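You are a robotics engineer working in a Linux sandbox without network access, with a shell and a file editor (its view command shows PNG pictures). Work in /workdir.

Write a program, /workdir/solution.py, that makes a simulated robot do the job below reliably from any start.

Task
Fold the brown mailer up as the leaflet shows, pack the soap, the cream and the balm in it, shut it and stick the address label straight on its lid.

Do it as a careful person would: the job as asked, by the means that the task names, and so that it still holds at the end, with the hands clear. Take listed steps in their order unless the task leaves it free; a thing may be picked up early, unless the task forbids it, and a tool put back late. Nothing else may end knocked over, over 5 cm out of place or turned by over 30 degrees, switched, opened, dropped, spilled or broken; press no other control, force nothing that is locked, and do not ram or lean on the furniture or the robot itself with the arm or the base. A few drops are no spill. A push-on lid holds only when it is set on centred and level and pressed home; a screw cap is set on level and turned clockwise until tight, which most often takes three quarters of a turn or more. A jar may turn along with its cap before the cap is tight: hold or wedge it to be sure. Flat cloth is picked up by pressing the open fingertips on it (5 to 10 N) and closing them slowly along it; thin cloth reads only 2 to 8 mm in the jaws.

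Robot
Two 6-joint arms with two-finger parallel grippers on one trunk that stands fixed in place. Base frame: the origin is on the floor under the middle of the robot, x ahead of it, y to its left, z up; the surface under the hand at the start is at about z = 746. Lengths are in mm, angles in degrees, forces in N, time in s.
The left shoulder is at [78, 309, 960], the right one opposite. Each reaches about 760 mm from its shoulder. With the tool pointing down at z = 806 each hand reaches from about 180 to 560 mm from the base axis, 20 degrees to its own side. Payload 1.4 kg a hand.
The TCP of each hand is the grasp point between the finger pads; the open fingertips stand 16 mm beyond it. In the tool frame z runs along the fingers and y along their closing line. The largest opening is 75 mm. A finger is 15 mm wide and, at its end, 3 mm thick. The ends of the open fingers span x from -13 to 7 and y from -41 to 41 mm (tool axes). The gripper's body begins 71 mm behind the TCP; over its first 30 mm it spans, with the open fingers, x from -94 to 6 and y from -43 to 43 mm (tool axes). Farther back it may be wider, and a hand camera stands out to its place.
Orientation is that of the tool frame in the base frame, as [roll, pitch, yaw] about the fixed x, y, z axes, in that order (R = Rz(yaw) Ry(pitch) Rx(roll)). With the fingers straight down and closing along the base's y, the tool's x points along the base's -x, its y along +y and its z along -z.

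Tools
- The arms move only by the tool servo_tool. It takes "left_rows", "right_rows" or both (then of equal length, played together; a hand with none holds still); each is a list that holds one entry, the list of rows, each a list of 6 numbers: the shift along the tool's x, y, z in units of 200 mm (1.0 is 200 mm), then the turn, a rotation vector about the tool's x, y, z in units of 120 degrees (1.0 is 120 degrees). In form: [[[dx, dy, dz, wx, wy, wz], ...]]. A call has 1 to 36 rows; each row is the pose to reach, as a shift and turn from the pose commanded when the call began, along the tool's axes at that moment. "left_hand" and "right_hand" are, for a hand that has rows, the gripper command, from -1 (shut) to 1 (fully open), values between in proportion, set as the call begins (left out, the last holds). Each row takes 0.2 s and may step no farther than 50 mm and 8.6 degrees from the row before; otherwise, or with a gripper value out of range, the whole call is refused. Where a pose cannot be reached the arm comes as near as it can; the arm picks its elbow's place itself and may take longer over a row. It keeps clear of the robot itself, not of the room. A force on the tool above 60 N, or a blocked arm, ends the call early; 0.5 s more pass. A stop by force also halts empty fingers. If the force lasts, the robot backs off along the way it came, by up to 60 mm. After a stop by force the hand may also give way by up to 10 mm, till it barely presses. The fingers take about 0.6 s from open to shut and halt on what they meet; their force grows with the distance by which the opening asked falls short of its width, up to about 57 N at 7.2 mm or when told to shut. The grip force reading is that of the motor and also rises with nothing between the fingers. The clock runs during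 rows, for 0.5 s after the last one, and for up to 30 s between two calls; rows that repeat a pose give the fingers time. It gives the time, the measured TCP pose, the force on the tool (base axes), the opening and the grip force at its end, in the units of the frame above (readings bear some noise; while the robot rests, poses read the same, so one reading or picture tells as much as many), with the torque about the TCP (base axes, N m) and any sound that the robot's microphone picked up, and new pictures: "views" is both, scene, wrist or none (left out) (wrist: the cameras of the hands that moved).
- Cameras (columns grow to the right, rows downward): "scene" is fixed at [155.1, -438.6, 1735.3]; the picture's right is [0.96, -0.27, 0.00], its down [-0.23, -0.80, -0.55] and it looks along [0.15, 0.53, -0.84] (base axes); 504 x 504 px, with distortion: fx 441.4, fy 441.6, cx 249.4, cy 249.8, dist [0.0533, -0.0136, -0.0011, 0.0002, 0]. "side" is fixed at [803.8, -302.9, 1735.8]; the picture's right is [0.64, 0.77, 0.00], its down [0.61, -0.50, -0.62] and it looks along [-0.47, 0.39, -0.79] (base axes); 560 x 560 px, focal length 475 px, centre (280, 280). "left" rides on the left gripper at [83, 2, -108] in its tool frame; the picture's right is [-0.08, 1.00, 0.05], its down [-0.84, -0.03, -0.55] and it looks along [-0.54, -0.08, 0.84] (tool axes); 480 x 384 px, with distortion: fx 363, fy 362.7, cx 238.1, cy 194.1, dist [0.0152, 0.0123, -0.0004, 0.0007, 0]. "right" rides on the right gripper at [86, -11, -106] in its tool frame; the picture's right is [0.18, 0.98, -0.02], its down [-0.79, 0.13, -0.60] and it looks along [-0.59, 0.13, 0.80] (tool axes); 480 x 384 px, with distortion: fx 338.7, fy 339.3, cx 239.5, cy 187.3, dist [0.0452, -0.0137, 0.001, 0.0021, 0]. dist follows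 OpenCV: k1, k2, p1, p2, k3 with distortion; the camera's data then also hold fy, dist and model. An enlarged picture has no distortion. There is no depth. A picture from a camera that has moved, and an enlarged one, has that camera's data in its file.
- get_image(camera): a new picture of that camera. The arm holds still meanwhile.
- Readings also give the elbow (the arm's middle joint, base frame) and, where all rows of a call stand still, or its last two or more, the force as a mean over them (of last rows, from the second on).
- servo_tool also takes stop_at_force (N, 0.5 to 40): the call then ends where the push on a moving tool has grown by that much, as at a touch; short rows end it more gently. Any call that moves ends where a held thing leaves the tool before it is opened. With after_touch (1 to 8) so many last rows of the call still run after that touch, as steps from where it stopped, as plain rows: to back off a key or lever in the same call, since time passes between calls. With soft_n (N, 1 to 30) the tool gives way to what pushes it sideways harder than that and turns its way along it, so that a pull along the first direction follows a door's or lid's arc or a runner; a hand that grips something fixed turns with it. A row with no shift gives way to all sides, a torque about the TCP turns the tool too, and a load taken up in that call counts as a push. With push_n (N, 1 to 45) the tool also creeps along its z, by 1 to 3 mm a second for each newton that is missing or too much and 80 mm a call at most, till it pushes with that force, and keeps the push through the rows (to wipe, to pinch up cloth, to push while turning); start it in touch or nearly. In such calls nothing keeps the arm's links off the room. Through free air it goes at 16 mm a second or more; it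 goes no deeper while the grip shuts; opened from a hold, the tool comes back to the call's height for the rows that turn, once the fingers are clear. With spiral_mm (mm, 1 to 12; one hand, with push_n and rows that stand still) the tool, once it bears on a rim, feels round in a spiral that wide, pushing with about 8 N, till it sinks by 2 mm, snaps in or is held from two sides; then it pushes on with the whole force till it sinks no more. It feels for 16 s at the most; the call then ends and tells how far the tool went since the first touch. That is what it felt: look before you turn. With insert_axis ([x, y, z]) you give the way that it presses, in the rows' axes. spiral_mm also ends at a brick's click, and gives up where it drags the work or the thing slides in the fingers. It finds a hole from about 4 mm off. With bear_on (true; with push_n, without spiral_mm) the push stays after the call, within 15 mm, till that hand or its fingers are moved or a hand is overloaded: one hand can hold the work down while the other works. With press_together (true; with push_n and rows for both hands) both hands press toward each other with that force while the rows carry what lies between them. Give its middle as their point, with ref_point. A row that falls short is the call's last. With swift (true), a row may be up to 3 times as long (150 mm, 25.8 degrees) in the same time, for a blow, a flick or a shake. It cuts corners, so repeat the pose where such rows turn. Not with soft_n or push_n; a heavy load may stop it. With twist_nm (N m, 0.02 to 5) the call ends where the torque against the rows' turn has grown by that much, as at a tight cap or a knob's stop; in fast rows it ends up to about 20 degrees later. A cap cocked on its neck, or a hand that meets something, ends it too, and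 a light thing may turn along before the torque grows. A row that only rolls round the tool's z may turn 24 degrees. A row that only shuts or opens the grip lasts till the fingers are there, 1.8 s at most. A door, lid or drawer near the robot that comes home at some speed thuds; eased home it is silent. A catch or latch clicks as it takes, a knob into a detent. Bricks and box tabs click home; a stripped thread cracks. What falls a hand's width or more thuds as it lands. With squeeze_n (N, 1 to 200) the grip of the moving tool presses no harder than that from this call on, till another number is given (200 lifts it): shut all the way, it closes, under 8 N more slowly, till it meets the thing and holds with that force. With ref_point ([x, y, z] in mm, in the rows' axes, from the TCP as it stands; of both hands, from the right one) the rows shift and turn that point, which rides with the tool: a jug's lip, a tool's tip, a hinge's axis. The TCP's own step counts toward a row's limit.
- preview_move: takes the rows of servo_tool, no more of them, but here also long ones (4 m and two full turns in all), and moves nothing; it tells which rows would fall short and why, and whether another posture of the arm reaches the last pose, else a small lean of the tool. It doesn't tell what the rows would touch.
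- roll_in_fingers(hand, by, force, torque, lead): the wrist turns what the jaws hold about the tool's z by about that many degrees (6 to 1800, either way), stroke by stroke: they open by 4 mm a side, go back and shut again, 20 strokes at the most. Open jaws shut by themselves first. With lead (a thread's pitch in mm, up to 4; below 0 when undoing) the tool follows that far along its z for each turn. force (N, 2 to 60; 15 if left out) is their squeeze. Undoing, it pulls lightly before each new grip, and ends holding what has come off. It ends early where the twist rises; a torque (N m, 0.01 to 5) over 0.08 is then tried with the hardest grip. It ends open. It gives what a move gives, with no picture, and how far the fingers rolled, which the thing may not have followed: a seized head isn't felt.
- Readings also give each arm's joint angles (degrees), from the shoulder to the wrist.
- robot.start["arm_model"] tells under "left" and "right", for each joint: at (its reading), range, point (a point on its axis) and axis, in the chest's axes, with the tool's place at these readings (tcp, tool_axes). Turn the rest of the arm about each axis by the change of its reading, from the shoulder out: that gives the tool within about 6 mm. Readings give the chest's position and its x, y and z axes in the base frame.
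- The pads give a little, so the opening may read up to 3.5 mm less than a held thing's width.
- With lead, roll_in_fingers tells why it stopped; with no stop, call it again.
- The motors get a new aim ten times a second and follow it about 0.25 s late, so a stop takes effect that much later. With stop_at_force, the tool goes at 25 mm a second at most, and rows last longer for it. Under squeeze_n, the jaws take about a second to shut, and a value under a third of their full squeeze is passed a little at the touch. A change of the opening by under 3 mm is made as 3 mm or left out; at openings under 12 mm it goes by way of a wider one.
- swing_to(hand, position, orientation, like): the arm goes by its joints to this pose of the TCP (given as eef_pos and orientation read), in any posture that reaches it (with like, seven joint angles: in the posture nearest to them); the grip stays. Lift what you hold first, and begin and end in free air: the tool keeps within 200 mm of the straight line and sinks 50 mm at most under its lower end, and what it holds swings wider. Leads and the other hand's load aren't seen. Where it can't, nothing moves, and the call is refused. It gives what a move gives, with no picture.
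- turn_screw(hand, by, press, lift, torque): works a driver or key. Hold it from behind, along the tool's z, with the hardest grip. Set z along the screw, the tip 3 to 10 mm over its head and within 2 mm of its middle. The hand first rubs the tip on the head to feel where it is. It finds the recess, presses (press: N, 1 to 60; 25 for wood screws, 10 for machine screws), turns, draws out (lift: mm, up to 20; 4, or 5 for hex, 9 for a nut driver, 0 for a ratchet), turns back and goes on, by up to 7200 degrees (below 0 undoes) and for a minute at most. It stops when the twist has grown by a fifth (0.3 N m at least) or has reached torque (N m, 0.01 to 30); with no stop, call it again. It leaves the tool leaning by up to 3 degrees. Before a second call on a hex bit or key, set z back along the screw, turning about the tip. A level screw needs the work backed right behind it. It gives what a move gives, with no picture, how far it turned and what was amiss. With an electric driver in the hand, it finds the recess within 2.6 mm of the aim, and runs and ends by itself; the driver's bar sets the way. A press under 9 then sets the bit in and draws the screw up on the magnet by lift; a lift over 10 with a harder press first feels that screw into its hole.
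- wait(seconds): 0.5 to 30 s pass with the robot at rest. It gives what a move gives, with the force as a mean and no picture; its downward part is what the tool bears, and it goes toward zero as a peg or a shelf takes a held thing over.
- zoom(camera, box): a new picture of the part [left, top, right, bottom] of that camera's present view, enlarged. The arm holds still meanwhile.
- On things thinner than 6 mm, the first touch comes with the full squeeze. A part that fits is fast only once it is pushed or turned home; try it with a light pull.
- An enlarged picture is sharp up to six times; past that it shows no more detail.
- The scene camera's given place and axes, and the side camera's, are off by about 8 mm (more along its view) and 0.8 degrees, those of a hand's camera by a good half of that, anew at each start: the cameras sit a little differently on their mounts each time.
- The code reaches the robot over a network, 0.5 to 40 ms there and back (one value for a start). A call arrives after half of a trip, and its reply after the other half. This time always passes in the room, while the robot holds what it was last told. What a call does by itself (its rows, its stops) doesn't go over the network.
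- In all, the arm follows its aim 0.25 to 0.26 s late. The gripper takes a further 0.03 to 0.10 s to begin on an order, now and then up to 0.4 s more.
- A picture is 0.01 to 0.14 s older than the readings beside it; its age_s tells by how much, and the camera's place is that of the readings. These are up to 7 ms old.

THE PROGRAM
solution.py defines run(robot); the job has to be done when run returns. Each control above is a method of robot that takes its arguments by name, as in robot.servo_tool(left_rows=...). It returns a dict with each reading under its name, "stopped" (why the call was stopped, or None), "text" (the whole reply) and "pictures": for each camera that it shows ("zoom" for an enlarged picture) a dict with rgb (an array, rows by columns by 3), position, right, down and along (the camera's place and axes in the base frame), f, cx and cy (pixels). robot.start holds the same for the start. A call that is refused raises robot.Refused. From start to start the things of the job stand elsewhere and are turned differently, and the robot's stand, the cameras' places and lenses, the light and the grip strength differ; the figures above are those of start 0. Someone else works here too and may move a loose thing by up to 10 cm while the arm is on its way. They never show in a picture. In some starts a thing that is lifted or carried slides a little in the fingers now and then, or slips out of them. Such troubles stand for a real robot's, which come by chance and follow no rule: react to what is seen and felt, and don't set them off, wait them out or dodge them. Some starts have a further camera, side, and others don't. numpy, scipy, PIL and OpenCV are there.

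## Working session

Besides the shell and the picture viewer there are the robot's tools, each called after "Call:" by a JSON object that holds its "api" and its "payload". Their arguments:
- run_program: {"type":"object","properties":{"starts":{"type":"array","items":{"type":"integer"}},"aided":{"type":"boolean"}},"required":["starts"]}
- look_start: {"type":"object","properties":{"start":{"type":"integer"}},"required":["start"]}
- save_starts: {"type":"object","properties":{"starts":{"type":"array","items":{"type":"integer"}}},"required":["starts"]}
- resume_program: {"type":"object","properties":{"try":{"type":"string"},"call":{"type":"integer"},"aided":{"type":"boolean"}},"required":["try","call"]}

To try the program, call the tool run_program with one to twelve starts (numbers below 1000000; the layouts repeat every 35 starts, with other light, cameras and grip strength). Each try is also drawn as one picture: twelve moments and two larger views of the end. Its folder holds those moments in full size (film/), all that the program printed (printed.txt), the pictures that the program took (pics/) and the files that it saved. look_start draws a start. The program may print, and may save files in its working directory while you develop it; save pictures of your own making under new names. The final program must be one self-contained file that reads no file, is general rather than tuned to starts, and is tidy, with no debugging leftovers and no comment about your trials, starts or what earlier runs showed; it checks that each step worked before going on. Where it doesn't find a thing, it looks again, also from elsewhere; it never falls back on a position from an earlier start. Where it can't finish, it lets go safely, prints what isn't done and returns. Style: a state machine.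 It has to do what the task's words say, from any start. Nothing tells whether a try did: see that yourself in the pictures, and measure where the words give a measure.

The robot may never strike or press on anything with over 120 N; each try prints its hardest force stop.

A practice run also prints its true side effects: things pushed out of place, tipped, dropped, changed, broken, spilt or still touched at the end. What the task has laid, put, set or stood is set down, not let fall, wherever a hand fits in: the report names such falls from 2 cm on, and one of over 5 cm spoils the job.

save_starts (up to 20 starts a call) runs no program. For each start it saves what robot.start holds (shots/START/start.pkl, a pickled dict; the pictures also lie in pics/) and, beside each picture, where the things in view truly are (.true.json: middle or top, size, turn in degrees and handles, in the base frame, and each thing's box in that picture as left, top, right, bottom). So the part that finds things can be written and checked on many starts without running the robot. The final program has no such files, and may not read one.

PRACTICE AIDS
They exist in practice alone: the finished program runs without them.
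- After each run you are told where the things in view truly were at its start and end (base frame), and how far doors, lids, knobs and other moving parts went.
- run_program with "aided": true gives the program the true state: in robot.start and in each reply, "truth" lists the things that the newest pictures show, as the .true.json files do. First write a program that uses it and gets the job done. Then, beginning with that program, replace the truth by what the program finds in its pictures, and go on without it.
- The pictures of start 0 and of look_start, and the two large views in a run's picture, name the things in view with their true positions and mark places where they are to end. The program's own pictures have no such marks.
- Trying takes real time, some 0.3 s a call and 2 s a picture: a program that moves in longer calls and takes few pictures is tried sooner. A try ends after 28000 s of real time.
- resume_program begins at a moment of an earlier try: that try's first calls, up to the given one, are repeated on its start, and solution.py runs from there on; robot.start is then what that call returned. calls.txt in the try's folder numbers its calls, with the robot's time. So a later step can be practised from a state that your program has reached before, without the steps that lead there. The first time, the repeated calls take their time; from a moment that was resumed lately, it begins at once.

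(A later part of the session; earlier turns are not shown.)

Call:
{"api": "run_program", "payload": {"starts": [117,140,143,168], "aided": true}}

```text
start 117: the program ran to its end; ended at 263 s after 189 calls; force stops 0; side effects: order cream broken; order balm broken; picture: runs/078_start117/film.png
truly, at the start (base frame, mm): brown mailer middle [456.0, -34.0, 748.0], turned -69.0 degrees; soap middle [529.0, 409.0, 762.0], turned 45.0 degrees; brown mailer inside top [459.0, -32.0, 749.0], turned -69.0 degrees; cream middle [531.0, 306.0, 761.0], turned 13.0 degrees; balm middle [562.0, 228.0, 762.0], turned 23.0 degrees; address label middle [506.0, -427.0, 822.0], turned -80.0 degrees; brown mailer front wall middle [374.0, -65.0, 748.0], turned to 0.0 degrees (shut 90.0, open 0.0); brown mailer right front ear middle [417.0, -176.0, 748.0], turned to -0.0 degrees (shut 90.0, open 0.0); brown mailer left front ear middle [332.0, 48.0, 748.0], turned to -0.0 degrees (shut 90.0, open 0.0); brown mailer right outer wall middle [501.0, -155.0, 748.0], turned to -0.0 degrees (shut 90.0, open 0.0); brown mailer right wall top middle [514.0, -188.0, 748.0], turned to 0.0 degrees (shut 90.0, open 0.0); brown mailer left outer wall middle [410.0, 88.0, 748.0], turned to -0.0 degrees (shut 90.0, open 0.0); brown mailer right inner wall middle [526.0, -220.0, 748.0], turned to 0.0 degrees (shut 90.0, open 0.0); brown mailer back wall middle [538.0, -3.0, 748.0], turned to -0.0 degrees (shut 90.0, open 0.0); brown mailer left wall top middle [397.0, 121.0, 748.0], turned to 0.0 degrees (shut 90.0, open 0.0); brown mailer right back ear middle [579.0, -115.0, 748.0], turned to 0.0 degrees (shut 90.0, open 0.0)
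truly, at the end (base frame, mm): brown mailer middle [456.0, -34.0, 748.0], turned -69.0 degrees; soap middle [529.0, 409.0, 762.0], turned 45.0 degrees; brown mailer inside top [459.0, -32.0, 749.0], turned -69.0 degrees; cream middle [528.0, 305.0, 761.0], turned 13.0 degrees; balm middle [564.0, 230.0, 762.0], turned 24.0 degrees; address label middle [506.0, -427.0, 822.0], turned -80.0 degrees; order board middle [555.0, 323.0, 749.0], turned 10.0 degrees; brown mailer left lid wing middle [580.0, 131.0, 748.0], turned to 0.0 degrees (shut 90.0, open 0.0); brown mailer left back ear middle [494.0, 109.0, 748.0], turned to 0.0 degrees (shut 90.0, open 0.0); brown mailer left inner wall middle [385.0, 153.0, 748.0], turned to 0.0 degrees (shut 90.0, open 0.0); brown mailer left wall top middle [397.0, 121.0, 748.0], turned to 0.0 degrees (shut 90.0, open 0.0); brown mailer left outer wall middle [410.0, 88.0, 748.0], turned to -0.0 degrees (shut 90.0, open 0.0); brown mailer lid middle [619.0, 28.0, 748.0], turned to -0.0 degrees (shut 90.0, open 0.0); brown mailer tuck flap middle [696.0, 57.0, 748.0], turned to -0.0 degrees (shut 90.0, open 0.0); brown mailer back wall middle [538.0, -3.0, 748.0], turned to -0.0 degrees (shut 90.0, open 0.0); brown mailer left front ear middle [332.0, 48.0, 748.0], turned to -0.0 degrees (shut 90.0, open 0.0)
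truly, parts that move: brown mailer front wall turns from 90 (shut) to 0 (open) degrees: 0 at the start, 0 to 0 on the way, 0 at the end; brown mailer right front ear turns from 90 (shut) to 0 (open) degrees: -0 at the start, -0 to -0 on the way, -0 at the end; brown mailer left front ear turns from 90 (shut) to 0 (open) degrees: -0 at the start, -0 to -0 on the way, -0 at the end; brown mailer right outer wall turns from 90 (shut) to 0 (open) degrees: -0 at the start, -0 to -0 on the way, -0 at the end; brown mailer right wall top turns from 90 (shut) to 0 (open) degrees: 0 at the start, 0 to 0 on the way, 0 at the end; brown mailer left outer wall turns from 90 (shut) to 0 (open) degrees: -0 at the start, -0 to -0 on the way, -0 at the end; brown mailer right inner wall turns from 90 (shut) to 0 (open) degrees: 0 at the start, 0 to 0 on the way, 0 at the end; brown mailer back wall turns from 90 (shut) to 0 (open) degrees: -0 at the start, -0 to -0 on the way, -0 at the end

start 140: the program ran to its end; ended at 289 s after 194 calls; force stops 0; side effects: order balm broken; picture: runs/078_start140/film.png
truly, at the start (base frame, mm): brown mailer middle [387.0, 97.0, 747.0], turned -80.0 degrees; soap middle [457.0, 540.0, 761.0], turned -94.0 degrees; brown mailer inside top [391.0, 98.0, 748.0], turned -80.0 degrees; cream middle [343.0, 519.0, 761.0], turned -121.0 degrees; balm middle [268.0, 531.0, 761.0], turned -90.0 degrees; address label middle [344.0, -276.0, 821.0], turned -88.0 degrees; label feeder middle [370.0, -275.0, 783.0], turned -88.0 degrees; brown mailer left inner wall middle [351.0, 293.0, 747.0], turned to 0.0 degrees (shut 90.0, open 0.0); brown mailer left wall top middle [357.0, 260.0, 747.0], turned to 0.0 degrees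 (shut 90.0, open 0.0); teal t-shirt middle [353.0, -516.0, 782.0], its own corners (two of the hem, then the upper outer ends) [[357.0, -595.0, 747.0], [341.0, -522.0, 747.0], [442.0, -460.0, 747.0], [274.0, -575.0, 747.0]], the middle of its top edge [360.0, -431.0, 750.0], 19% lying open; brown mailer left outer wall middle [364.0, 225.0, 747.0], turned to -0.0 degrees (shut 90.0, open 0.0); brown mailer left front ear middle [280.0, 200.0, 747.0], turned to -0.0 degrees (shut 90.0, open 0.0); brown mailer left back ear middle [451.0, 231.0, 747.0], turned to 0.0 degrees (shut 90.0, open 0.0); order board middle [351.0, 542.0, 749.0], turned -92.0 degrees; washcloth middle [559.0, -463.0, 767.0], its own corners [[551.0, -512.0, 748.0], [616.0, -420.0, 748.0], [523.0, -445.0, 785.0], [470.0, -539.0, 748.0]], 28% lying open; brown mailer left lid wing middle [539.0, 237.0, 747.0], turned to 0.0 degrees (shut 90.0, open 0.0)
truly, at the end (base frame, mm): brown mailer middle [387.0, 97.0, 747.0], turned -80.0 degrees; soap middle [457.0, 540.0, 761.0], turned -94.0 degrees; brown mailer inside top [391.0, 98.0, 748.0], turned -80.0 degrees; cream middle [376.0, 569.0, 761.0], turned -121.0 degrees; balm middle [263.0, 532.0, 761.0], turned -90.0 degrees; address label middle [344.0, -276.0, 821.0], turned -88.0 degrees; order board middle [351.0, 542.0, 749.0], turned -92.0 degrees; left drawer of the table middle [328.0, 381.0, 651.0], slid to 40.7 (shut 0.0, open 310.0); teal t-shirt middle [353.0, -516.0, 782.0], its own corners (two of the hem, then the upper outer ends) [[357.0, -595.0, 747.0], [341.0, -522.0, 747.0], [442.0, -460.0, 747.0], [274.0, -575.0, 747.0]], the middle of its top edge [360.0, -431.0, 750.0], 19% lying open; brown mailer left inner wall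 middle [351.0, 293.0, 747.0], turned to 0.0 degrees (shut 90.0, open 0.0); label feeder middle [370.0, -275.0, 783.0], turned -88.0 degrees; brown mailer left wall top middle [357.0, 260.0, 747.0], turned to 0.0 degrees (shut 90.0, open 0.0); brown mailer left outer wall middle [364.0, 225.0, 747.0], turned to -0.0 degrees (shut 90.0, open 0.0); brown mailer left front ear middle [280.0, 200.0, 747.0], turned to -0.0 degrees (shut 90.0, open 0.0); brown mailer left back ear middle [451.0, 231.0, 747.0], turned to 0.0 degrees (shut 90.0, open 0.0); washcloth middle [559.0, -463.0, 767.0], its own corners [[551.0, -512.0, 748.0], [616.0, -420.0, 748.0], [523.0, -445.0, 785.0], [470.0, -539.0, 748.0]], 28% lying open
truly, parts that move: brown mailer left inner wall turns from 90 (shut) to 0 (open) degrees: 0 at the start, 0 to 0 on the way, 0 at the end; brown mailer left wall top turns from 90 (shut) to 0 (open) degrees: 0 at the start, 0 to 0 on the way, 0 at the end; brown mailer left outer wall turns from 90 (shut) to 0 (open) degrees: -0 at the start, -0 to -0 on the way, -0 at the end; brown mailer left front ear turns from 90 (shut) to 0 (open) degrees: -0 at the start, -0 to -0 on the way, -0 at the end; brown mailer left back ear turns from 90 (shut) to 0 (open) degrees: 0 at the start, 0 to 0 on the way, 0 at the end; brown mailer left lid wing turns from 90 (shut) to 0 (open) degrees: 0 at the start, 0 to 0 on the way, 0 at the end; brown mailer right inner wall turns from 90 (shut) to 0 (open) degrees: 0 at the start, 0 to 0 on the way, 0 at the end; brown mailer right outer wall turns from 90 (shut) to 0 (open) degrees: -0 at the start, -0 to -0 on the way, -0 at the end

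start 143: the program ran to its end; ended at 272 s after 193 calls; force stops 0; side effects: none; picture: runs/078_start143/film.png
truly, at the start (base frame, mm): brown mailer middle [370.0, 119.0, 749.0], turned -74.0 degrees; soap middle [392.0, 554.0, 762.0], turned -123.0 degrees; brown mailer inside top [374.0, 120.0, 750.0], turned -74.0 degrees; cream middle [493.0, 547.0, 762.0], turned 41.0 degrees; balm middle [569.0, 532.0, 762.0], turned -106.0 degrees; address label middle [410.0, -227.0, 823.0], turned -120.0 degrees; label feeder middle [432.0, -240.0, 785.0], turned -120.0 degrees; teal t-shirt middle [400.0, -487.0, 784.0], its own corners (two of the hem, then the upper outer ends) [[401.0, -566.0, 749.0], [388.0, -493.0, 749.0], [491.0, -435.0, 749.0], [319.0, -543.0, 749.0]], the middle of its top edge [410.0, -403.0, 752.0], 19% lying open; brown mailer left inner wall middle [315.0, 310.0, 749.0], turned to 0.0 degrees (shut 90.0, open 0.0); brown mailer left wall top middle [325.0, 277.0, 749.0], turned to 0.0 degrees (shut 90.0, open 0.0); brown mailer left outer wall middle [334.0, 244.0, 749.0], turned to -0.0 degrees (shut 90.0, open 0.0); brown mailer left back ear middle [420.0, 258.0, 749.0], turned to 0.0 degrees (shut 90.0, open 0.0); brown mailer left front ear middle [254.0, 210.0, 749.0], turned to -0.0 degrees (shut 90.0, open 0.0); order board middle [497.0, 534.0, 750.0], turned 73.0 degrees; brown mailer left lid wing middle [508.0, 273.0, 749.0], turned to 0.0 degrees (shut 90.0, open 0.0); brown mailer right inner wall middle [424.0, -73.0, 749.0], turned to 0.0 degrees (shut 90.0, open 0.0)
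truly, at the end (base frame, mm): brown mailer middle [370.0, 119.0, 749.0], turned -74.0 degrees; soap middle [392.0, 554.0, 762.0], turned -123.0 degrees; brown mailer inside top [374.0, 120.0, 750.0], turned -74.0 degrees; cream middle [491.0, 547.0, 762.0], turned 43.0 degrees; balm middle [567.0, 532.0, 762.0], turned -106.0 degrees; address label middle [410.0, -227.0, 823.0], turned -120.0 degrees; order board middle [497.0, 535.0, 750.0], turned 73.0 degrees; left drawer of the table middle [449.0, 411.0, 653.0], slid to 0.0 (shut 0.0, open 310.0); teal t-shirt middle [400.0, -487.0, 784.0], its own corners (two of the hem, then the upper outer ends) [[401.0, -566.0, 749.0], [388.0, -493.0, 749.0], [491.0, -435.0, 749.0], [319.0, -543.0, 749.0]], the middle of its top edge [410.0, -403.0, 752.0], 19% lying open; brown mailer left lid wing middle [508.0, 273.0, 749.0], turned to 0.0 degrees (shut 90.0, open 0.0); brown mailer left back ear middle [420.0, 258.0, 749.0], turned to 0.0 degrees (shut 90.0, open 0.0); label feeder middle [432.0, -240.0, 785.0], turned -120.0 degrees; brown mailer left inner wall middle [315.0, 310.0, 749.0], turned to 0.0 degrees (shut 90.0, open 0.0); brown mailer tuck flap middle [617.0, 189.0, 749.0], turned to -0.0 degrees (shut 90.0, open 0.0); brown mailer left wall top middle [325.0, 277.0, 749.0], turned to 0.0 degrees (shut 90.0, open 0.0); brown mailer lid middle [538.0, 166.0, 749.0], turned to -0.0 degrees (shut 90.0, open 0.0)
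truly, parts that move: brown mailer left inner wall turns from 90 (shut) to 0 (open) degrees: 0 at the start, 0 to 0 on the way, 0 at the end; brown mailer left wall top turns from 90 (shut) to 0 (open) degrees: 0 at the start, 0 to 0 on the way, 0 at the end; brown mailer left outer wall turns from 90 (shut) to 0 (open) degrees: -0 at the start, -0 to -0 on the way, -0 at the end; brown mailer left back ear turns from 90 (shut) to 0 (open) degrees: 0 at the start, 0 to 0 on the way, 0 at the end; brown mailer left front ear turns from 90 (shut) to 0 (open) degrees: -0 at the start, -0 to -0 on the way, -0 at the end; brown mailer left lid wing turns from 90 (shut) to 0 (open) degrees: 0 at the start, 0 to 0 on the way, 0 at the end; brown mailer right inner wall turns from 90 (shut) to 0 (open) degrees: 0 at the start, 0 to 0 on the way, 0 at the end; left drawer of the table slides from 0 (shut) to 310 (open) mm: 0 at the start, 0 to 0 on the way, 0 at the end

start 168: the program ran to its end; ended at 279 s after 193 calls; force stops 0; side effects: none; picture: runs/078_start168/film.png
truly, at the start (base frame, mm): brown mailer middle [464.0, 63.0, 748.0], turned -107.0 degrees; soap middle [465.0, 480.0, 761.0], turned -60.0 degrees; brown mailer inside top [468.0, 62.0, 749.0], turned -107.0 degrees; cream middle [482.0, 564.0, 761.0], turned 116.0 degrees; balm middle [537.0, 580.0, 760.0], turned 93.0 degrees; address label middle [467.0, -269.0, 821.0], turned -47.0 degrees; teal t-shirt middle [431.0, -494.0, 783.0], its own corners (two of the hem, then the upper outer ends) [[434.0, -573.0, 748.0], [420.0, -500.0, 747.0], [522.0, -440.0, 747.0], [351.0, -551.0, 747.0]], the middle of its top edge [440.0, -409.0, 751.0], 19% lying open; label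 feeder middle [486.0, -252.0, 784.0], turned -47.0 degrees; brown mailer left front ear middle [417.0, 203.0, 748.0], turned to -0.0 degrees (shut 90.0, open 0.0); brown mailer front wall middle [380.0, 89.0, 748.0], turned to 0.0 degrees (shut 90.0, open 0.0); brown mailer right inner wall middle [405.0, -127.0, 748.0], turned to 0.0 degrees (shut 90.0, open 0.0); brown mailer left outer wall middle [503.0, 187.0, 748.0], turned to -0.0 degrees (shut 90.0, open 0.0); brown mailer left wall top middle [513.0, 220.0, 748.0], turned to 0.0 degrees (shut 90.0, open 0.0); brown mailer left inner wall middle [523.0, 253.0, 748.0], turned to 0.0 degrees (shut 90.0, open 0.0); brown mailer right wall top middle [415.0, -95.0, 748.0], turned to 0.0 degrees (shut 90.0, open 0.0); right drawer of the table middle [461.0, -195.0, 651.0], slid to 32.1 (shut 0.0, open 310.0)
truly, at the end (base frame, mm): brown mailer middle [464.0, 63.0, 748.0], turned -107.0 degrees; soap middle [465.0, 480.0, 761.0], turned -60.0 degrees; brown mailer inside top [468.0, 62.0, 749.0], turned -107.0 degrees; cream middle [481.0, 563.0, 761.0], turned 115.0 degrees; balm middle [536.0, 580.0, 760.0], turned 93.0 degrees; address label middle [467.0, -269.0, 821.0], turned -47.0 degrees; order board middle [500.0, 546.0, 749.0], turned 143.0 degrees; left drawer of the table middle [463.0, 405.0, 651.0], slid to 0.0 (shut 0.0, open 310.0); teal t-shirt middle [431.0, -494.0, 783.0], its own corners (two of the hem, then the upper outer ends) [[434.0, -573.0, 748.0], [420.0, -500.0, 747.0], [522.0, -440.0, 747.0], [351.0, -551.0, 747.0]], the middle of its top edge [440.0, -409.0, 751.0], 19% lying open; brown mailer left inner wall middle [523.0, 253.0, 748.0], turned to 0.0 degrees (shut 90.0,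 open 0.0); brown mailer left wall top middle [513.0, 220.0, 748.0], turned to 0.0 degrees (shut 90.0, open 0.0); label feeder middle [486.0, -252.0, 784.0], turned -47.0 degrees; brown mailer left outer wall middle [503.0, 187.0, 748.0], turned to -0.0 degrees (shut 90.0, open 0.0); brown mailer left front ear middle [417.0, 203.0, 748.0], turned to -0.0 degrees (shut 90.0, open 0.0); brown mailer right inner wall middle [405.0, -127.0, 748.0], turned to 0.0 degrees (shut 90.0, open 0.0); brown mailer left back ear middle [582.0, 152.0, 748.0], turned to 0.0 degrees (shut 90.0, open 0.0)
truly, parts that move: brown mailer left front ear turns from 90 (shut) to 0 (open) degrees: -0 at the start, -0 to -0 on the way, -0 at the end; brown mailer front wall turns from 90 (shut) to 0 (open) degrees: 0 at the start, 0 to 0 on the way, 0 at the end; brown mailer right inner wall turns from 90 (shut) to 0 (open) degrees: 0 at the start, 0 to 0 on the way, 0 at the end; brown mailer left outer wall turns from 90 (shut) to 0 (open) degrees: -0 at the start, -0 to -0 on the way, -0 at the end; brown mailer left wall top turns from 90 (shut) to 0 (open) degrees: 0 at the start, 0 to 0 on the way, 0 at the end; brown mailer left inner wall turns from 90 (shut) to 0 (open) degrees: 0 at the start, 0 to 0 on the way, 0 at the end; brown mailer right wall top turns from 90 (shut) to 0 (open) degrees: 0 at the start, 0 to 0 on the way, 0 at the end; right drawer of the table slides from 0 (shut) to 310 (open) mm: 32.1 at the start, 32.1 to 32.1 on the way, 32.1 at the end
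```

```bash
cd /workdir; for s in 117 140 143 168; do echo == $s; grep "^\[[0-9]* [0-9]*s\] \(cream\|balm\|soap\|FAIL\)\|Error\|Failure" runs/078_start$s/notes.txt | sed 's/^\[[0-9]* [0-9]*s\] //' | cut -c1-400; done
```

```text
== 117
cream [102.0, 31.0, 17.0] z5.4 f1 1.9s 30.8 30.8 up4 f2 1.1s 30.3 30.3 up3 f3 1.1s 29.2 29.2 up5 29.8 28.7 29.2 28.4 28.4 28.6 28.6 28.6 28.9 28.7 28.6 23.6crack 3:17.5 4:17.9 5:17.9 6:17.9 7:17.9 8:17.9 10:17.3 12:17.3 15:16.8 20:14.5 30:13.9 50:13.6
balm [73.0, 23.0, 18.0] z7.7 f1 2.1s 19.7 19.0crack up3 f2 2.0s 18.2 18.2 up7 f3 2.1s 17.2 17.2 up6 17.2 17.2 17.2 16.7 16.7 16.8 16.7 16.8 16.2 15.8 15.8 15.8 3:15.8 4:15.8 5:15.8 6:15.8 7:15.8 8:15.8 10:15.3 12:15.3 15:15.0 20:15.0 30:12.6 50:11.4
== 140
cream [94.0, 29.0, 18.0] z6.1 f1 3.3s 0.0 0.0 up0 f2 2.6s 0.0 0.0 up0 f3 2.5s 0.0 0.0 up0 0.0 0.0 0.0 0.0 0.0 0.0 0.0 0.0 0.0 0.0 0.0 0.5 3:0.5 4:0.5 5:0.5 6:0.5 7:0.5 8:0.5 10:0.5 12:0.5 15:0.5 20:0.5 30:0.5 50:0.5
balm [71.0, 22.0, 19.0] z5.6 f1 2.0s 22.3 22.3 up8 f2 1.8s 21.4 21.4 up7 f3 1.2s 21.4 21.4 up10 21.4 21.4 21.4 21.4 21.4 20.7 20.5 20.5 20.5 20.7 20.7 20.7 3:20.5 4:20.5 5:20.5 6:20.5 7:20.5 8:20.5 10:20.5 12:20.2 15:20.0 20:20.0 30:17.9crack
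== 143
cream [102.0, 31.0, 18.0] z7.9 f1 1.8s 31.3 31.3 up5 f2 1.6s 31.3 31.3 up3 f3 1.2s 31.6 31.6 up2 31.3 31.3 31.3 31.3 31.3 31.3 31.3 31.3 31.6 31.3 31.6 31.3 3:31.3 4:31.3 5:31.3 6:31.3 7:31.3 8:31.3 10:31.3 12:31.1 15:30.8 20:30.8 30:30.5 50:30.2
balm [75.0, 24.0, 18.0] z4.6 f1 2.0s 23.5 23.5 up9 f2 1.8s 23.2 23.2 up13 f3 1.9s 23.2 23.2 up11 23.5 23.5 23.2 23.5 23.5 23.5 23.5 23.2 23.2 23.2 23.2 23.2 3:23.5 4:23.5 5:23.5 6:23.5 7:23.5 8:23.5 10:23.5 12:23.2 15:23.2 20:23.0 30:22.7 50:22.4
== 168
cream [91.0, 28.0, 19.0] z6.2 f1 2.6s 27.3 27.3 up9 f2 1.7s 27.3 27.3 up5 f3 1.9s 27.3 27.3 up7 27.3 27.3 27.3 27.3 27.3 27.8 27.3 27.3 27.3 27.3 27.3 27.8 3:27.8 4:27.3 5:27.3 6:27.3 7:27.3 8:27.3 10:27.3 12:27.0 15:26.7 20:26.5 30:26.2 50:23.2
balm [71.0, 22.0, 17.0] z6.4 f1 2.0s 22.1 22.1 up8 f2 1.1s 21.9 21.9 up14 f3 1.7s 21.9 21.9 up11 21.9 21.9 22.1 21.9 21.9 21.9 21.9 21.9 21.9 21.9 21.9 21.9 3:21.9 4:21.9 5:21.9 6:21.9 7:21.9 8:21.9 10:21.9 12:21.6 15:21.3 20:21.3 30:21.1 50:19.2
```

```bash
cd /workdir; ls runs/078_start117/*.pkl; cat > exp/squeeze2.py <<'E'
def main(robot):
    job=revive(Job,robot); arm=job.arms['left']; plain=job.rig.grip
    class Stop_(Exception): pass
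    def R():
        s='%.1f%s'%(arm.opening,job.rig.heard); job.rig.heard=''; return s
    for f,to in ((1,0),(1,15),(4,0),(7,0)):
        plain('left',75,3,squeeze_n=200); t0=DEV['clock']; out=[]; home=arm.goal
        for i in range(4):
            job.rig.play({'left':[shifted(home,3*(i%2==0)*EZ)]},{'left':to} if i==0 else None,None,**({'squeeze_n':f} if i==0 else {})); out.append('%.1fs:'%(DEV['clock']-t0)+R())
        note('speed',f,to,*out)
    plain('left',0,3,squeeze_n=200)
    def grip(hand,width,rows=3,**o):
        if o.get('squeeze_n')!=GENTLE: return plain(hand,width,rows,**o)
        w0=arm.opening; out=[]; w={'cream':30.9,'balm':22.9}[DEV['nm']]
        plain(hand,w+6,2,squeeze_n=2)
        for i in range(20):
            plain(hand,w+2.2,2); a=arm.opening-w; plain(hand,w-1,3,squeeze_n=2); out.append('%.1f>'%a+R()); w=max(arm.opening,w-0.3); plain(hand,w+6,2)
        note(DEV['nm'],'step',*out); out=[]
        for i in range(20):
            plain(hand,w+1.2,2); a=arm.opening-w; plain(hand,0,3,squeeze_n=2); out.append('%.1f>'%a+R()); w=arm.opening; plain(hand,w+5,2)
        note(DEV['nm'],'near',*out)
        plain(hand,w0,3,squeeze_n=200); job.lift_off(hand,50); raise Stop_()
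    job.rig.grip=grip
    for name in ('cream','balm'):
        job.find_cartons([name],job.around(job.obstacles[name],260))
        DEV['nm']=name
        try: job.pick(name)
        except Stop_: pass
E
tools/bm squeeze2 078_start117/$(cd runs/078_start117; ls ck_*.pkl | head -1) 12 2 | cut -c1-200
```

```text
runs/078_start117/ck_75.pkl
runs/078_start117/log.pkl
[348 284s] !! {'sound': 'click, click'}
[350 287s] wall 2 cpu 2
```

Call:
{"api": "resume_program", "payload": {"try": "078_start117", "call": 75}}

```text
start 117: the program ran to its end; ended at 418 s after 275 calls; force stops 0; side effects: order cream broken; order balm broken; picture: runs/079_start117/film.png
truly, at the start (base frame, mm): brown mailer middle [456.0, -34.0, 748.0], turned -69.0 degrees; soap middle [529.0, 409.0, 762.0], turned 45.0 degrees; brown mailer inside top [459.0, -32.0, 749.0], turned -69.0 degrees; cream middle [531.0, 306.0, 761.0], turned 13.0 degrees; balm middle [562.0, 228.0, 762.0], turned 23.0 degrees; address label middle [506.0, -427.0, 822.0], turned -80.0 degrees; brown mailer front wall middle [374.0, -65.0, 748.0], turned to 0.0 degrees (shut 90.0, open 0.0); brown mailer right front ear middle [417.0, -176.0, 748.0], turned to -0.0 degrees (shut 90.0, open 0.0); brown mailer left front ear middle [332.0, 48.0, 748.0], turned to -0.0 degrees (shut 90.0, open 0.0); brown mailer right outer wall middle [501.0, -155.0, 748.0], turned to -0.0 degrees (shut 90.0, open 0.0); brown mailer right wall top middle [514.0, -188.0, 748.0], turned to 0.0 degrees (shut 90.0, open 0.0); brown mailer left outer wall middle [410.0, 88.0, 748.0], turned to -0.0 degrees (shut 90.0, open 0.0); brown mailer right inner wall middle [526.0, -220.0, 748.0], turned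 to 0.0 degrees (shut 90.0, open 0.0); brown mailer back wall middle [538.0, -3.0, 748.0], turned to -0.0 degrees (shut 90.0, open 0.0); brown mailer left wall top middle [397.0, 121.0, 748.0], turned to 0.0 degrees (shut 90.0, open 0.0); brown mailer right back ear middle [579.0, -115.0, 748.0], turned to 0.0 degrees (shut 90.0, open 0.0)
truly, at the end (base frame, mm): brown mailer middle [456.0, -34.0, 748.0], turned -69.0 degrees; soap middle [529.0, 409.0, 762.0], turned 45.0 degrees; brown mailer inside top [459.0, -32.0, 749.0], turned -69.0 degrees; cream middle [530.0, 305.0, 761.0], turned 13.0 degrees; balm middle [562.0, 228.0, 762.0], turned 23.0 degrees; address label middle [506.0, -427.0, 822.0], turned -80.0 degrees; order board middle [555.0, 323.0, 749.0], turned 10.0 degrees; brown mailer left lid wing middle [580.0, 131.0, 748.0], turned to 0.0 degrees (shut 90.0, open 0.0); brown mailer left back ear middle [494.0, 109.0, 748.0], turned to 0.0 degrees (shut 90.0, open 0.0); brown mailer left inner wall middle [385.0, 153.0, 748.0], turned to 0.0 degrees (shut 90.0, open 0.0); brown mailer left wall top middle [397.0, 121.0, 748.0], turned to 0.0 degrees (shut 90.0, open 0.0); brown mailer left outer wall middle [410.0, 88.0, 748.0], turned to -0.0 degrees (shut 90.0, open 0.0); brown mailer lid middle [619.0, 28.0, 748.0], turned to -0.0 degrees (shut 90.0, open 0.0); brown mailer tuck flap middle [696.0, 57.0, 748.0], turned to -0.0 degrees (shut 90.0, open 0.0); brown mailer back wall middle [538.0, -3.0, 748.0], turned to -0.0 degrees (shut 90.0, open 0.0); brown mailer left front ear middle [332.0, 48.0, 748.0], turned to -0.0 degrees (shut 90.0, open 0.0)
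truly, parts that move: brown mailer front wall turns from 90 (shut) to 0 (open) degrees: 0 at the start, 0 to 0 on the way, 0 at the end; brown mailer right front ear turns from 90 (shut) to 0 (open) degrees: -0 at the start, -0 to -0 on the way, -0 at the end; brown mailer left front ear turns from 90 (shut) to 0 (open) degrees: -0 at the start, -0 to -0 on the way, -0 at the end; brown mailer right outer wall turns from 90 (shut) to 0 (open) degrees: -0 at the start, -0 to -0 on the way, -0 at the end; brown mailer right wall top turns from 90 (shut) to 0 (open) degrees: 0 at the start, 0 to 0 on the way, 0 at the end; brown mailer left outer wall turns from 90 (shut) to 0 (open) degrees: -0 at the start, -0 to -0 on the way, -0 at the end; brown mailer right inner wall turns from 90 (shut) to 0 (open) degrees: 0 at the start, 0 to 0 on the way, 0 at the end; brown mailer back wall turns from 90 (shut) to 0 (open) degrees: -0 at the start, -0 to -0 on the way, -0 at the end
```

```bash
cd /workdir; for s in 117; do echo == $s; grep "^\[[0-9]* [0-9]*s\] \(cream\|balm\|speed\|FAIL\)\|Error\|Failure" runs/079_start$s/notes.txt | sed 's/^\[[0-9]* [0-9]*s\] //' | cut -c1-400; done
```

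```text
== 117
speed 1 0 0.7s:64.9 1.4s:53.0 2.4s:41.0 3.1s:29.1
speed 1 15 1.2s:60.0 2.0s:47.9 2.9s:36.0 3.7s:24.0
speed 4 0 1.0s:62.9 1.7s:50.8 2.5s:38.9 3.2s:27.0
speed 7 0 0.7s:66.0 1.4s:54.1 2.2s:42.0 2.9s:29.9
cream step 1.2>29.1 1.5>29.8crack 2.3>28.7 1.6>27.7 2.9>26.7 0.4>28.7 2.5>27.7 2.8>25.7 0.2>25.5 0.4>27.5 1.7>25.5 2.8>26.5 0.2>26.5 1.6>24.5 1.9>25.5 2.2>25.5 2.5>24.5 2.8>24.5 2.0>23.5 2.3>24.5
cream near 1.6>23.0 1.0>18.0 0.9>17.9 1.0>17.2 1.8>16.0 1.9>16.0 0.8>16.0 1.0>15.5 1.0>15.5 2.0>15.0 1.0>14.8 1.0>14.8 1.0>15.0 1.0>14.8 1.0>15.0 1.0>15.0 2.0>15.0 1.0>15.0 2.0>15.0 1.0>14.8
balm step 1.4>21.9crack 2.4>21.9 1.7>21.1 2.0>20.1 2.3>21.1 1.6>20.1 1.9>20.1 2.2>19.0 2.5>20.1 1.7>18.0 2.0>18.0 0.5>17.2 1.8>17.5 1.6>17.3 1.5>17.2 1.8>17.2 2.1>17.2 2.4>17.2 1.7>17.2 2.0>17.2
balm near 2.0>16.8 2.1>16.3 1.0>15.8 1.0>15.5 1.0>15.3 1.0>15.0 1.0>15.1 1.1>15.1 1.1>15.0 1.0>15.1 1.1>15.0 1.0>14.8 2.0>14.8 2.0>14.8 1.0>14.8 1.0>14.8 1.0>14.8 0.0>14.8 1.0>14.6 1.0>14.8
```

```bash
cd /workdir
cat src/m_label.py; cat src/k_lid.py
```

```text
from k_lid import *  # DEV


# ---------------------------------------------------------------- the label

DROOP = 14.0


class Labeller(Closer):

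    def at_feeder(self, way, lean, tilt, opening, out, up):
        """Tool pose with the lower fingertip so far beyond and above the label's free end."""
        return fork(self.label.place @ placed(-self.label.half[0], 0, 90), way, opening, tilt, lean, out, up)

    def at_lid(self, way, lean, tilt, out, up, opening=0.0, place=None):
        """Tool pose with the lower fingertip so far before and above the place of the label's far end."""
        place = self.place if place is None else place
        return fork(place @ placed(self.label.half[0], 0, 90, HEIGHT + 2), way, opening, tilt, lean, out, up)

    def plan_label(self):
        """A grip that is within reach at the feeder and over the lid, and the turn of the box that it takes."""
        grips = [(w, b) for w in (1, -1) for b in range(-50, 51, 10)]
        tilts, turns = np.arange(40, 71, 5), (0, 15, 30, 45)

        def best_tilt(*stages):
            strain = np.max([self.strain("right", [at(*g, t) for g in grips for t in tilts], self.angles, 28, PANELS, False)
                             for at in stages], 0).reshape(len(grips), -1)
            cost = strain ** 2 + 5 * (strain > 0.9) + np.abs(tilts - 60) / 40
            return cost.min(1), tilts[cost.argmin(1)]

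        take, take_tilts = best_tilt(*(lambda *g, k=k: self.at_feeder(*g, 28, *k) for k in ((10, -11), (-45, 90))))
        lays = [best_tilt(*(lambda *g, k=k: self.at_lid(*g, *k, 0, self.place @ placed(0, 0, turn))
                            for k in ((75, 90), (97, 18), (124, 20)))) for turn in turns]
        cost = np.array([take + lay + 2.5 * (turn > 0) + turn / 100 for (lay, _), turn in zip(lays, turns)])
        i, j = np.unravel_index(cost.argmin(), cost.shape)
        note("label plan", grips[j], take_tilts[j], lays[i][1][j], turns[i], cost.min())  # TRACE
        if cost.min() > 8:
            raise Failure("the label is out of the right hand's reach")
        return grips[j], take_tilts[j], lays[i][1][j], turns[i]

    def take_label(self, grip, tilt):
        """Lift the free end on the lower finger, pinch it and peel the label off. Returns its length beyond the fingers."""
        hand, opening = "right", 28
        self.go(hand, self.at_feeder(*grip, tilt, opening, 10, -11), opening,
                [self.at_feeder(*grip, tilt, opening, *k) for k in ((-8, -11), (-9, 3))], 40)
        self.rig.grip(hand, 0, 4)
        st(self, "label pinched", hand)  # TRACE
        tip = vec(-9, 3) + polar(opening / 2, 180 - tilt)
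        self.rig.line(hand, [self.at_feeder(*grip, tilt, 0, *(tip + k)) for k in ((-29, 71), (-35, 110))], 40)
        return 2 * self.label.half[0] + tip[0] + 0.2 * tip[1]

    def lay_label(self, grip, tilt, length):
        """Set the far end on the lid's back edge and lower the rest along the lid."""
        slope = 90 - tilt + DROOP * math.cos(math.radians(100 - tilt))
        touch = polar(length, slope) + (1, 0)
        above = self.at_lid(*grip, tilt, *(touch + (0, 40)))
        sheet = [(self.label.half[0] - k * touch[0], v, HEIGHT + 42 + k * touch[1]) for k in (0, 0.5, 1) for v in (-32, 0, 32)]
        self.arms["right"].load = [(*p, 14) for p in apply(inv(above) @ self.place, sheet)]
        self.go("right", above)
        self.arms["right"].load = []
        st(self, "over lid", "right"); note(lab())  # TRACE
        self.rig.line("right", [self.at_lid(*grip, tilt, *k) for k in (touch + (0, 8), touch - (0, 6))], 25)
        st(self, "touched", "right"); note(lab())  # TRACE
        self.rig.line("right", [self.at_lid(*grip, tilt, *k) for k in ((length - 9, 34), (length - 3, 18))], 30)
        st(self, "laid", "right"); note(lab())  # TRACE

    def on_top(self, u, v):
        return self.behind("lid", (LID_AT + DEPTH - u, v), {})

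    def dab(self, places):
        """Press the label on with both left fingertips, at each of these places along it."""
        opening = 46
        stops = [self.on_top(u, 0) for u in places]
        turns = np.array([leaning(h, t, s) for h in range(0, 181, 30) for t in range(0, 36, 7) for s in (0, 160, 180, 200)])
        poses = self.plan("left", stops, opening=opening, turns=turns)
        self.go("left", shifted(poses[0], 25 * EZ), opening)
        for pose in poses:
            self.shove("left", [shifted(self.arms["left"].goal, 5 * EZ), shifted(pose, 7 * EZ)] + [pose] * 3,
                       [-k * EZ for k in (0, 0, 0, 5, 9)], 50)

    def stick_label(self):
        del self.obstacles["label"]
        grip, take_tilt, lay_tilt, turn = self.plan_label()
        if turn:
            self.slide(vec(DEPTH + 11, 70, 50), 14 * EX, [self.place @ placed(0, 0, turn)])
            self.park("left")
            self.look("right", "lid")
        length = self.take_label(grip, take_tilt)
        self.lay_label(grip, lay_tilt, length)
        shots(self, apply(self.place, (0, 0, 60)))  # TRACE
        pin, = self.plan("left", [self.on_top(44, 14)], lambda t: 2 * t[:, 2, 2] + t[:, 0, 0] / 2)
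        self.go("left", shifted(pin, 20 * EZ), 0, [pin], 40)
        self.rig.press("left", -7 * EZ)
        self.rig.play({"right": [self.at_lid(*grip, lay_tilt, length - 3, 17, w) for w in (8, 20, 20)]}, {"right": 20})
        self.rig.line("right", [self.at_lid(*grip, lay_tilt, length + out, up, 20) for out, up in ((10, 14), (28, 14))], 25)
        st(self, "released", "right"); note(lab()); shots(self, apply(self.place, (0, 0, 60)))  # TRACE
        self.lift_off("left")
        for hand in HANDS:
            self.park(hand)
        self.dab(np.linspace(48, -48, 8))
        self.lift_off("left")
        self.park("left")
from j_pack import *  # DEV


# ---------------------------------------------------------------- the lid

SPRING = 0.64


class Closer(Packer):

    def on_wing(self, hand, lean, angle):
        s = SIGN[hand]
        rim = self.rim(hand + " wing", (LID_AT + 66, s * (WING_AT + 26)), 0, self.shape({hand + " wing": angle}))
        return fork(rim, s, THICK, 90, -s * lean)

    def take_wing(self, hand, lean, angle):
        pose = self.on_wing(hand, lean, angle)
        self.go(hand, backed(pose, 50), 32, [pose])
        self.rig.grip(hand, 0)
        st(self, "wing gripped", hand)  # TRACE
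        if not 1 < self.arms[hand].opening < 5:
            raise Failure("the wing is not in the fingers")

    def turn_wing(self, hand):
        """Grip the wing and turn it, so that its crease gives and the lid's does not."""
        wing = hand + " wing"
        now = self.angles[wing]
        lean, end = self.choose(
            hand, [(abs(b - 45) / 100 + (150 - e) / 50, (b, e)) for b in range(35, 61, 5) for e in range(90, 151, 5)],
            [(lambda b, e, k=k: self.on_wing(hand, b, now + k * (e - now)), self.angles, 30 if k < 1 else THICK)
             for k in (0, 0.6, 1)], skip=[wing])
        rest = SPRING * (end - 11)
        self.take_wing(hand, lean, now)
        self.rig.line(hand, [self.on_wing(hand, lean, a) for a in np.linspace(now, end, 22)])
        st(self, "wing turned", hand)  # TRACE
        self.rig.call("wait", seconds=3)
        self.rig.line(hand, [self.on_wing(hand, lean, a) for a in np.linspace(end, rest, 10)])
        self.rig.grip(hand, 26, 2)
        self.rig.line(hand, [backed(self.arms[hand].goal, 50)])
        st(self, "wing free", hand)  # TRACE
        self.angles[wing] = rest - 6

    def pinch_wing(self, hand, end=155):
        """One finger pushes the wing on round and pinches it toward the other, which backs the lid."""
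        s, opening, inward = SIGN[hand], 38, 30
        crease = self.rim("lid", (LID_AT + 58, s * WING_AT), s * 90)

        def at(lean, out, opening=opening):
            return fork(crease, s, opening, 90, s * lean, out, -2 * (opening > 30))

        lean, = self.choose(hand, [(abs(b - 28) / 60, (b,)) for b in range(12, 37, 4)],
                            [(lambda b, k=k: at(b, k), self.angles, opening) for k in (45, -inward)], skip=[hand + " wing"])
        self.go(hand, at(lean, 50), opening, [at(lean, 18)])
        steps = (0, -15, -inward)
        self.guide(hand, [at(lean, k) for k in steps], [2.2 * crease[:3, :3] @ unit(vec(0, -opening, k)) for k in steps])
        narrow = inward * math.tan(math.radians(180 - end)) + THICK
        self.shove(hand, [at(lean, -inward, narrow)] * 3, [-3 * crease[:3, 1]] * 3, 40, narrow)
        st(self, "wing pinched", hand)  # TRACE
        self.rig.call("wait", seconds=4)
        self.shove(hand, [at(lean, -inward), at(lean, 30)], [np.zeros(3)] * 2, 70, opening)
        st(self, "wing free", hand)  # TRACE
        self.angles[hand + " wing"] = 88

    def break_tuck(self, hand):
        """Grip the tuck and turn it square, so that its crease gives and the lid's does not."""
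        s = SIGN[hand]

        def at(lean, v, angle):
            rim = self.rim("tuck", (TUCK_AT + 30, s * v), 0, self.shape({"tuck": angle, "lid": min(0, 22 - 0.4 * angle)}))
            return fork(rim, s, THICK, 90, -s * lean)

        now = self.angles["tuck"]
        *pick, end = self.choose(
            hand, [(abs(b - 50) / 200 + (100 - e) / 40, (b, v, e))
                   for b in range(20, 76, 5) for v in (15, 35, 55) for e in range(70, 101, 5)],
            [(lambda b, v, e, k=k: at(b, v, now + k * (e - now)), self.angles, 26 if k < 1 else THICK) for k in (0, 0.6, 1)],
            skip=["tuck"])
        rest = SPRING * (end - 11)
        self.go(hand, backed(at(*pick, now), 60), 30, [at(*pick, now)])
        self.rig.grip(hand, 0)
        st(self, "tuck gripped", hand)  # TRACE
        if not 1 < self.arms[hand].opening < 5:
            raise Failure("the tuck is not in the fingers")
        self.rig.line(hand, [at(*pick, a) for a in np.linspace(now, end, 14)], 50)
        st(self, "tuck turned", hand)  # TRACE
        self.rig.call("wait", seconds=3)
        self.rig.line(hand, [at(*pick, a) for a in np.linspace(end, rest, 7)], 50)
        self.rig.grip(hand, 26, 2)
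        self.rig.line(hand, [backed(at(*pick, rest), 60)])
        st(self, "tuck free", hand)  # TRACE
        self.angles["tuck"] = rest

    def shut_lid(self, hand):
        """Two fingertips take the corner between lid and tuck, which curls the tuck in, and swing it into the box.

        The tuck is bent no more than it must be: its spring against the front wall keeps the lid down.
        """
        s, mate, arm, opening = SIGN[hand], other(hand), self.arms[hand], 47
        ahead = self.place[:3, 0]

        def corner(lid):
            return self.rim("lid", (TUCK_AT, 0), 0, self.shape({"lid": lid}))

        def at(lean, tuck, lid, off=0.0):
            tilt = min(92 + lid, 112)
            along = min(47, (opening * math.sin(math.radians(tilt)) - 2) / math.sin(math.radians(tuck)))
            tip = polar(along, tuck) + polar(MID + off, tuck - 90) + (0, MID) + polar(opening, -tilt)
            tip += polar(6.2 * math.sin(math.radians(lean)), 90 - tilt)
            return fork(corner(lid), s, opening, tilt, -s * lean, *tip)

        def on_lid(lid, tilt):
            inward = 32 + 6.2 * math.sin(math.radians(lean)) * -math.sin(math.radians(tilt))
            return fork(corner(lid), s, opening, tilt, -s * lean, -inward, 6.2 * math.sin(math.radians(lean)) * math.cos(math.radians(tilt)))

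        bent, ajar = self.angles["tuck"], self.angles["lid"]
        tucked = ajar > 66 and bent > 70
        start = (110, 66) if tucked else (bent, ajar, 14)
        lean, = self.choose(hand, [(b / 150, (b,)) for b in range(0, 51, 5)],
                            [(lambda b, k=k: at(b, *k), self.shape({"tuck": k[0], "lid": k[1]}), opening)
                             for k in (start, (110, 66))], False, ["tuck", "lid", "front"])
        if tucked:
            self.go(hand, shifted(on_lid(ajar, 140), 15 * EZ), opening)
        else:
            self.go(hand, at(lean, *start), opening)
            self.guide(hand, [at(lean, max(a, bent), ajar + 4) for a in (55, 66, 76)], [-0.4 * ahead - 1.8 * EZ, -2.2 * EZ, -2.6 * EZ])
            self.angles.update(tuck=max(76, bent), lid=ajar + 4)
        if self.holds.pop(mate, None):
            self.rig.grip(mate, 24, 2)
            out = shifted(self.arms[mate].goal, 36 * EZ - 14 * ahead)
            self.rig.line(mate, [out] * 4 + [shifted(out, 14 * EZ - 60 * s * self.place[:3, 1])], push=EZ)
            st(self, "left the wall", mate)  # TRACE
        clear, backstop = self.plan(mate, [self.behind("back", (106, -s * v), {}, off) for v, off in ((30, 12), (0, 0))])
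        self.go(mate, clear, 0, [backstop], 40)
        origin, extra = self.place, np.zeros(3)

        def swing(pose, tuck, lid, on_tuck):
            shape = self.shape({"tuck": tuck, "lid": lid})
            on_face = (220 - on_tuck * (47 + 108 * math.cos(math.radians(tuck)))) / 80
            push = on_tuck * self.panel("tuck", shape)[:3, 2] + on_face * self.panel("lid", shape)[:3, 2] + extra
            path = through(arm.goal, [pose()], 40)
            pushes = np.linspace(arm.push, push, len(path) + 1)[1:]
            self.rig.play({hand: path, mate: [backstop]}, None,
                          {hand: pushes, mate: [-0.7 * max(p @ ahead, 0) * ahead for p in pushes]})
            self.angles.update(tuck=SPRING * (tuck - 11), lid=max(ajar, SPRING * (lid - 11)))
            self.place = shifted(origin, ((self.arms[mate].tip - apply(backstop, TIP)) @ ahead) * ahead)
            st(self, f"swing {tuck} {lid} {extra} {gap(origin, self.place)[0]:.1f}", hand)  # TRACE
            return np.clip(extra + 0.6 * arm.lag(pose()), -3.5, 3.5)

        for tuck, lid in ((88, 7), (97, 10), (100, 16), (100, 24), (101, 32), (105, 40), (110, 47), (113, 53), (113, 58), (113, 63)):
            lid = max(lid, ajar + 5)
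            if not tucked:
                extra = swing(lambda: at(lean, tuck, lid), tuck, lid, 4.2)
        for lid, tilt, on_tuck in ((67, 116, 3), (71, 126, 1), (76, 140, 0), (83, 158, 0)):
            if lid > ajar:
                extra = swing(lambda: on_lid(lid, tilt), 100, lid, on_tuck)
        for lid, tilt, force in ((91, 172, 6), (93, 172, 12)):
            self.shove(hand, [on_lid(lid, tilt)] * 2, [-force * EZ] * 2, 40)
            st(self, "pressed", hand); note(self.rig.heard, tr("lid", "tuck flap"))  # TRACE
        self.angles.update({"lid": 90, "tuck": 90, "left wing": 90, "right wing": 90})
        self.rig.line(mate, [clear])
        self.rig.call("wait", seconds=15)
        self.lift_off(hand, 70)
        st(self, "off", hand); note(tr("lid", "tuck flap"))  # TRACE
```

```bash
cd /workdir; cat tools/ed.py; grep -h "label pinched\|over lid" runs/*/notes.txt | sed 's/at \[.*w /w /' | cut -c1-60 | tail -12; grep -h -A1 "\] down \|\] out " runs/075_start117/notes.txt | cut -c1-150; sed -n 1,140p src/d_plan.py | grep -n "load" ; cp -r src src_079
```

```text
def sub(f,a,b,n=1):
    f=f if '/' in f else '/workdir/src/'+f+'.py'
    s=open(f).read(); assert a in s,(f,a); open(f,'w').write(s.replace(a,b) if n==0 else s.replace(a,b,n))
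def between(f,a,b,new):
    f=f if '/' in f else '/workdir/src/'+f+'.py'
    s=open(f).read(); i=s.index(a); j=s.index(b,i) if b else len(s); open(f,'w').write(s[:i]+new+s[j:])
[301 661s] label pinched r w 0.40 TRUE 
[303 668s] over lid r w 0.40 TRUE 
[363 715s] label pinched r w 3.90 TRUE back=89 box[473, -209
[365 722s] over lid r w 2.70 TRUE box[410, 29, 748] yaw227 t
[375 720s] label pinched r w 0.40 TRUE 
[377 726s] over lid r w 0.40 TRUE 
[489 887s] label pinched r w 0.20 TRUE 
[491 894s] over lid r w 0.20 TRUE 
[336 591s] down l at [13.3  1.5 11. ] err [-0.7  1.5  2. ] F [-0.2  1.   6. ] w 26.20 TRUE 
[336 591s] [398.0, -4.0, 759.0] -49.0 8 [749.0, 770.0]
[338 594s] out l at [ 1.4  0.4 97.2] err [ 0.1  0.4 -1.8] F [-2.3  3.4 -1.8] w 33.20 TRUE 
[338 594s] [399.0, -4.0, 758.0] -49.0 0 [749.0, 766.0]
--
[349 621s] down l at [-19.1   3.    6.4] err [-1.1  3.  -2.6] F [-1.   0.9  2.2] w 22.30 TRUE box[389, -15, 748] yaw41 tilt0
[349 621s] [373.0, -28.0, 759.0] -49.0 1 [749.0, 769.0]
[351 624s] out l at [-20.8   0.1  98.5] err [-1.3  0.1 -0.5] F [ 0.3  1.1 -3. ] w 29.20 TRUE box[387, -16, 748] yaw42 tilt0
[351 624s] [371.0, -29.0, 759.0] -48.0 0 [749.0, 768.0]
--
[370 660s] down l at [-4.8  2.8 31.9] err [-0.8  2.8  3.9] F [-1.9  0.7  5. ] w 44.40 TRUE 
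[370 660s] [381.0, -18.0, 779.0] -48.0 6 [767.0, 790.0]
[372 663s] out l at [-11.9   0.4  97.4] err [-0.4  0.4 -1.6] F [-1.3  1.  -1.6] w 51.30 TRUE 
[372 663s] [382.0, -17.0, 777.0] -48.0 3 [766.0, 787.0]
26:def body_spheres(arm, poses, opening=0.0, loaded=False):
30:    hand = np.vstack([hand_spheres(opening), *arm.load * loaded])
```

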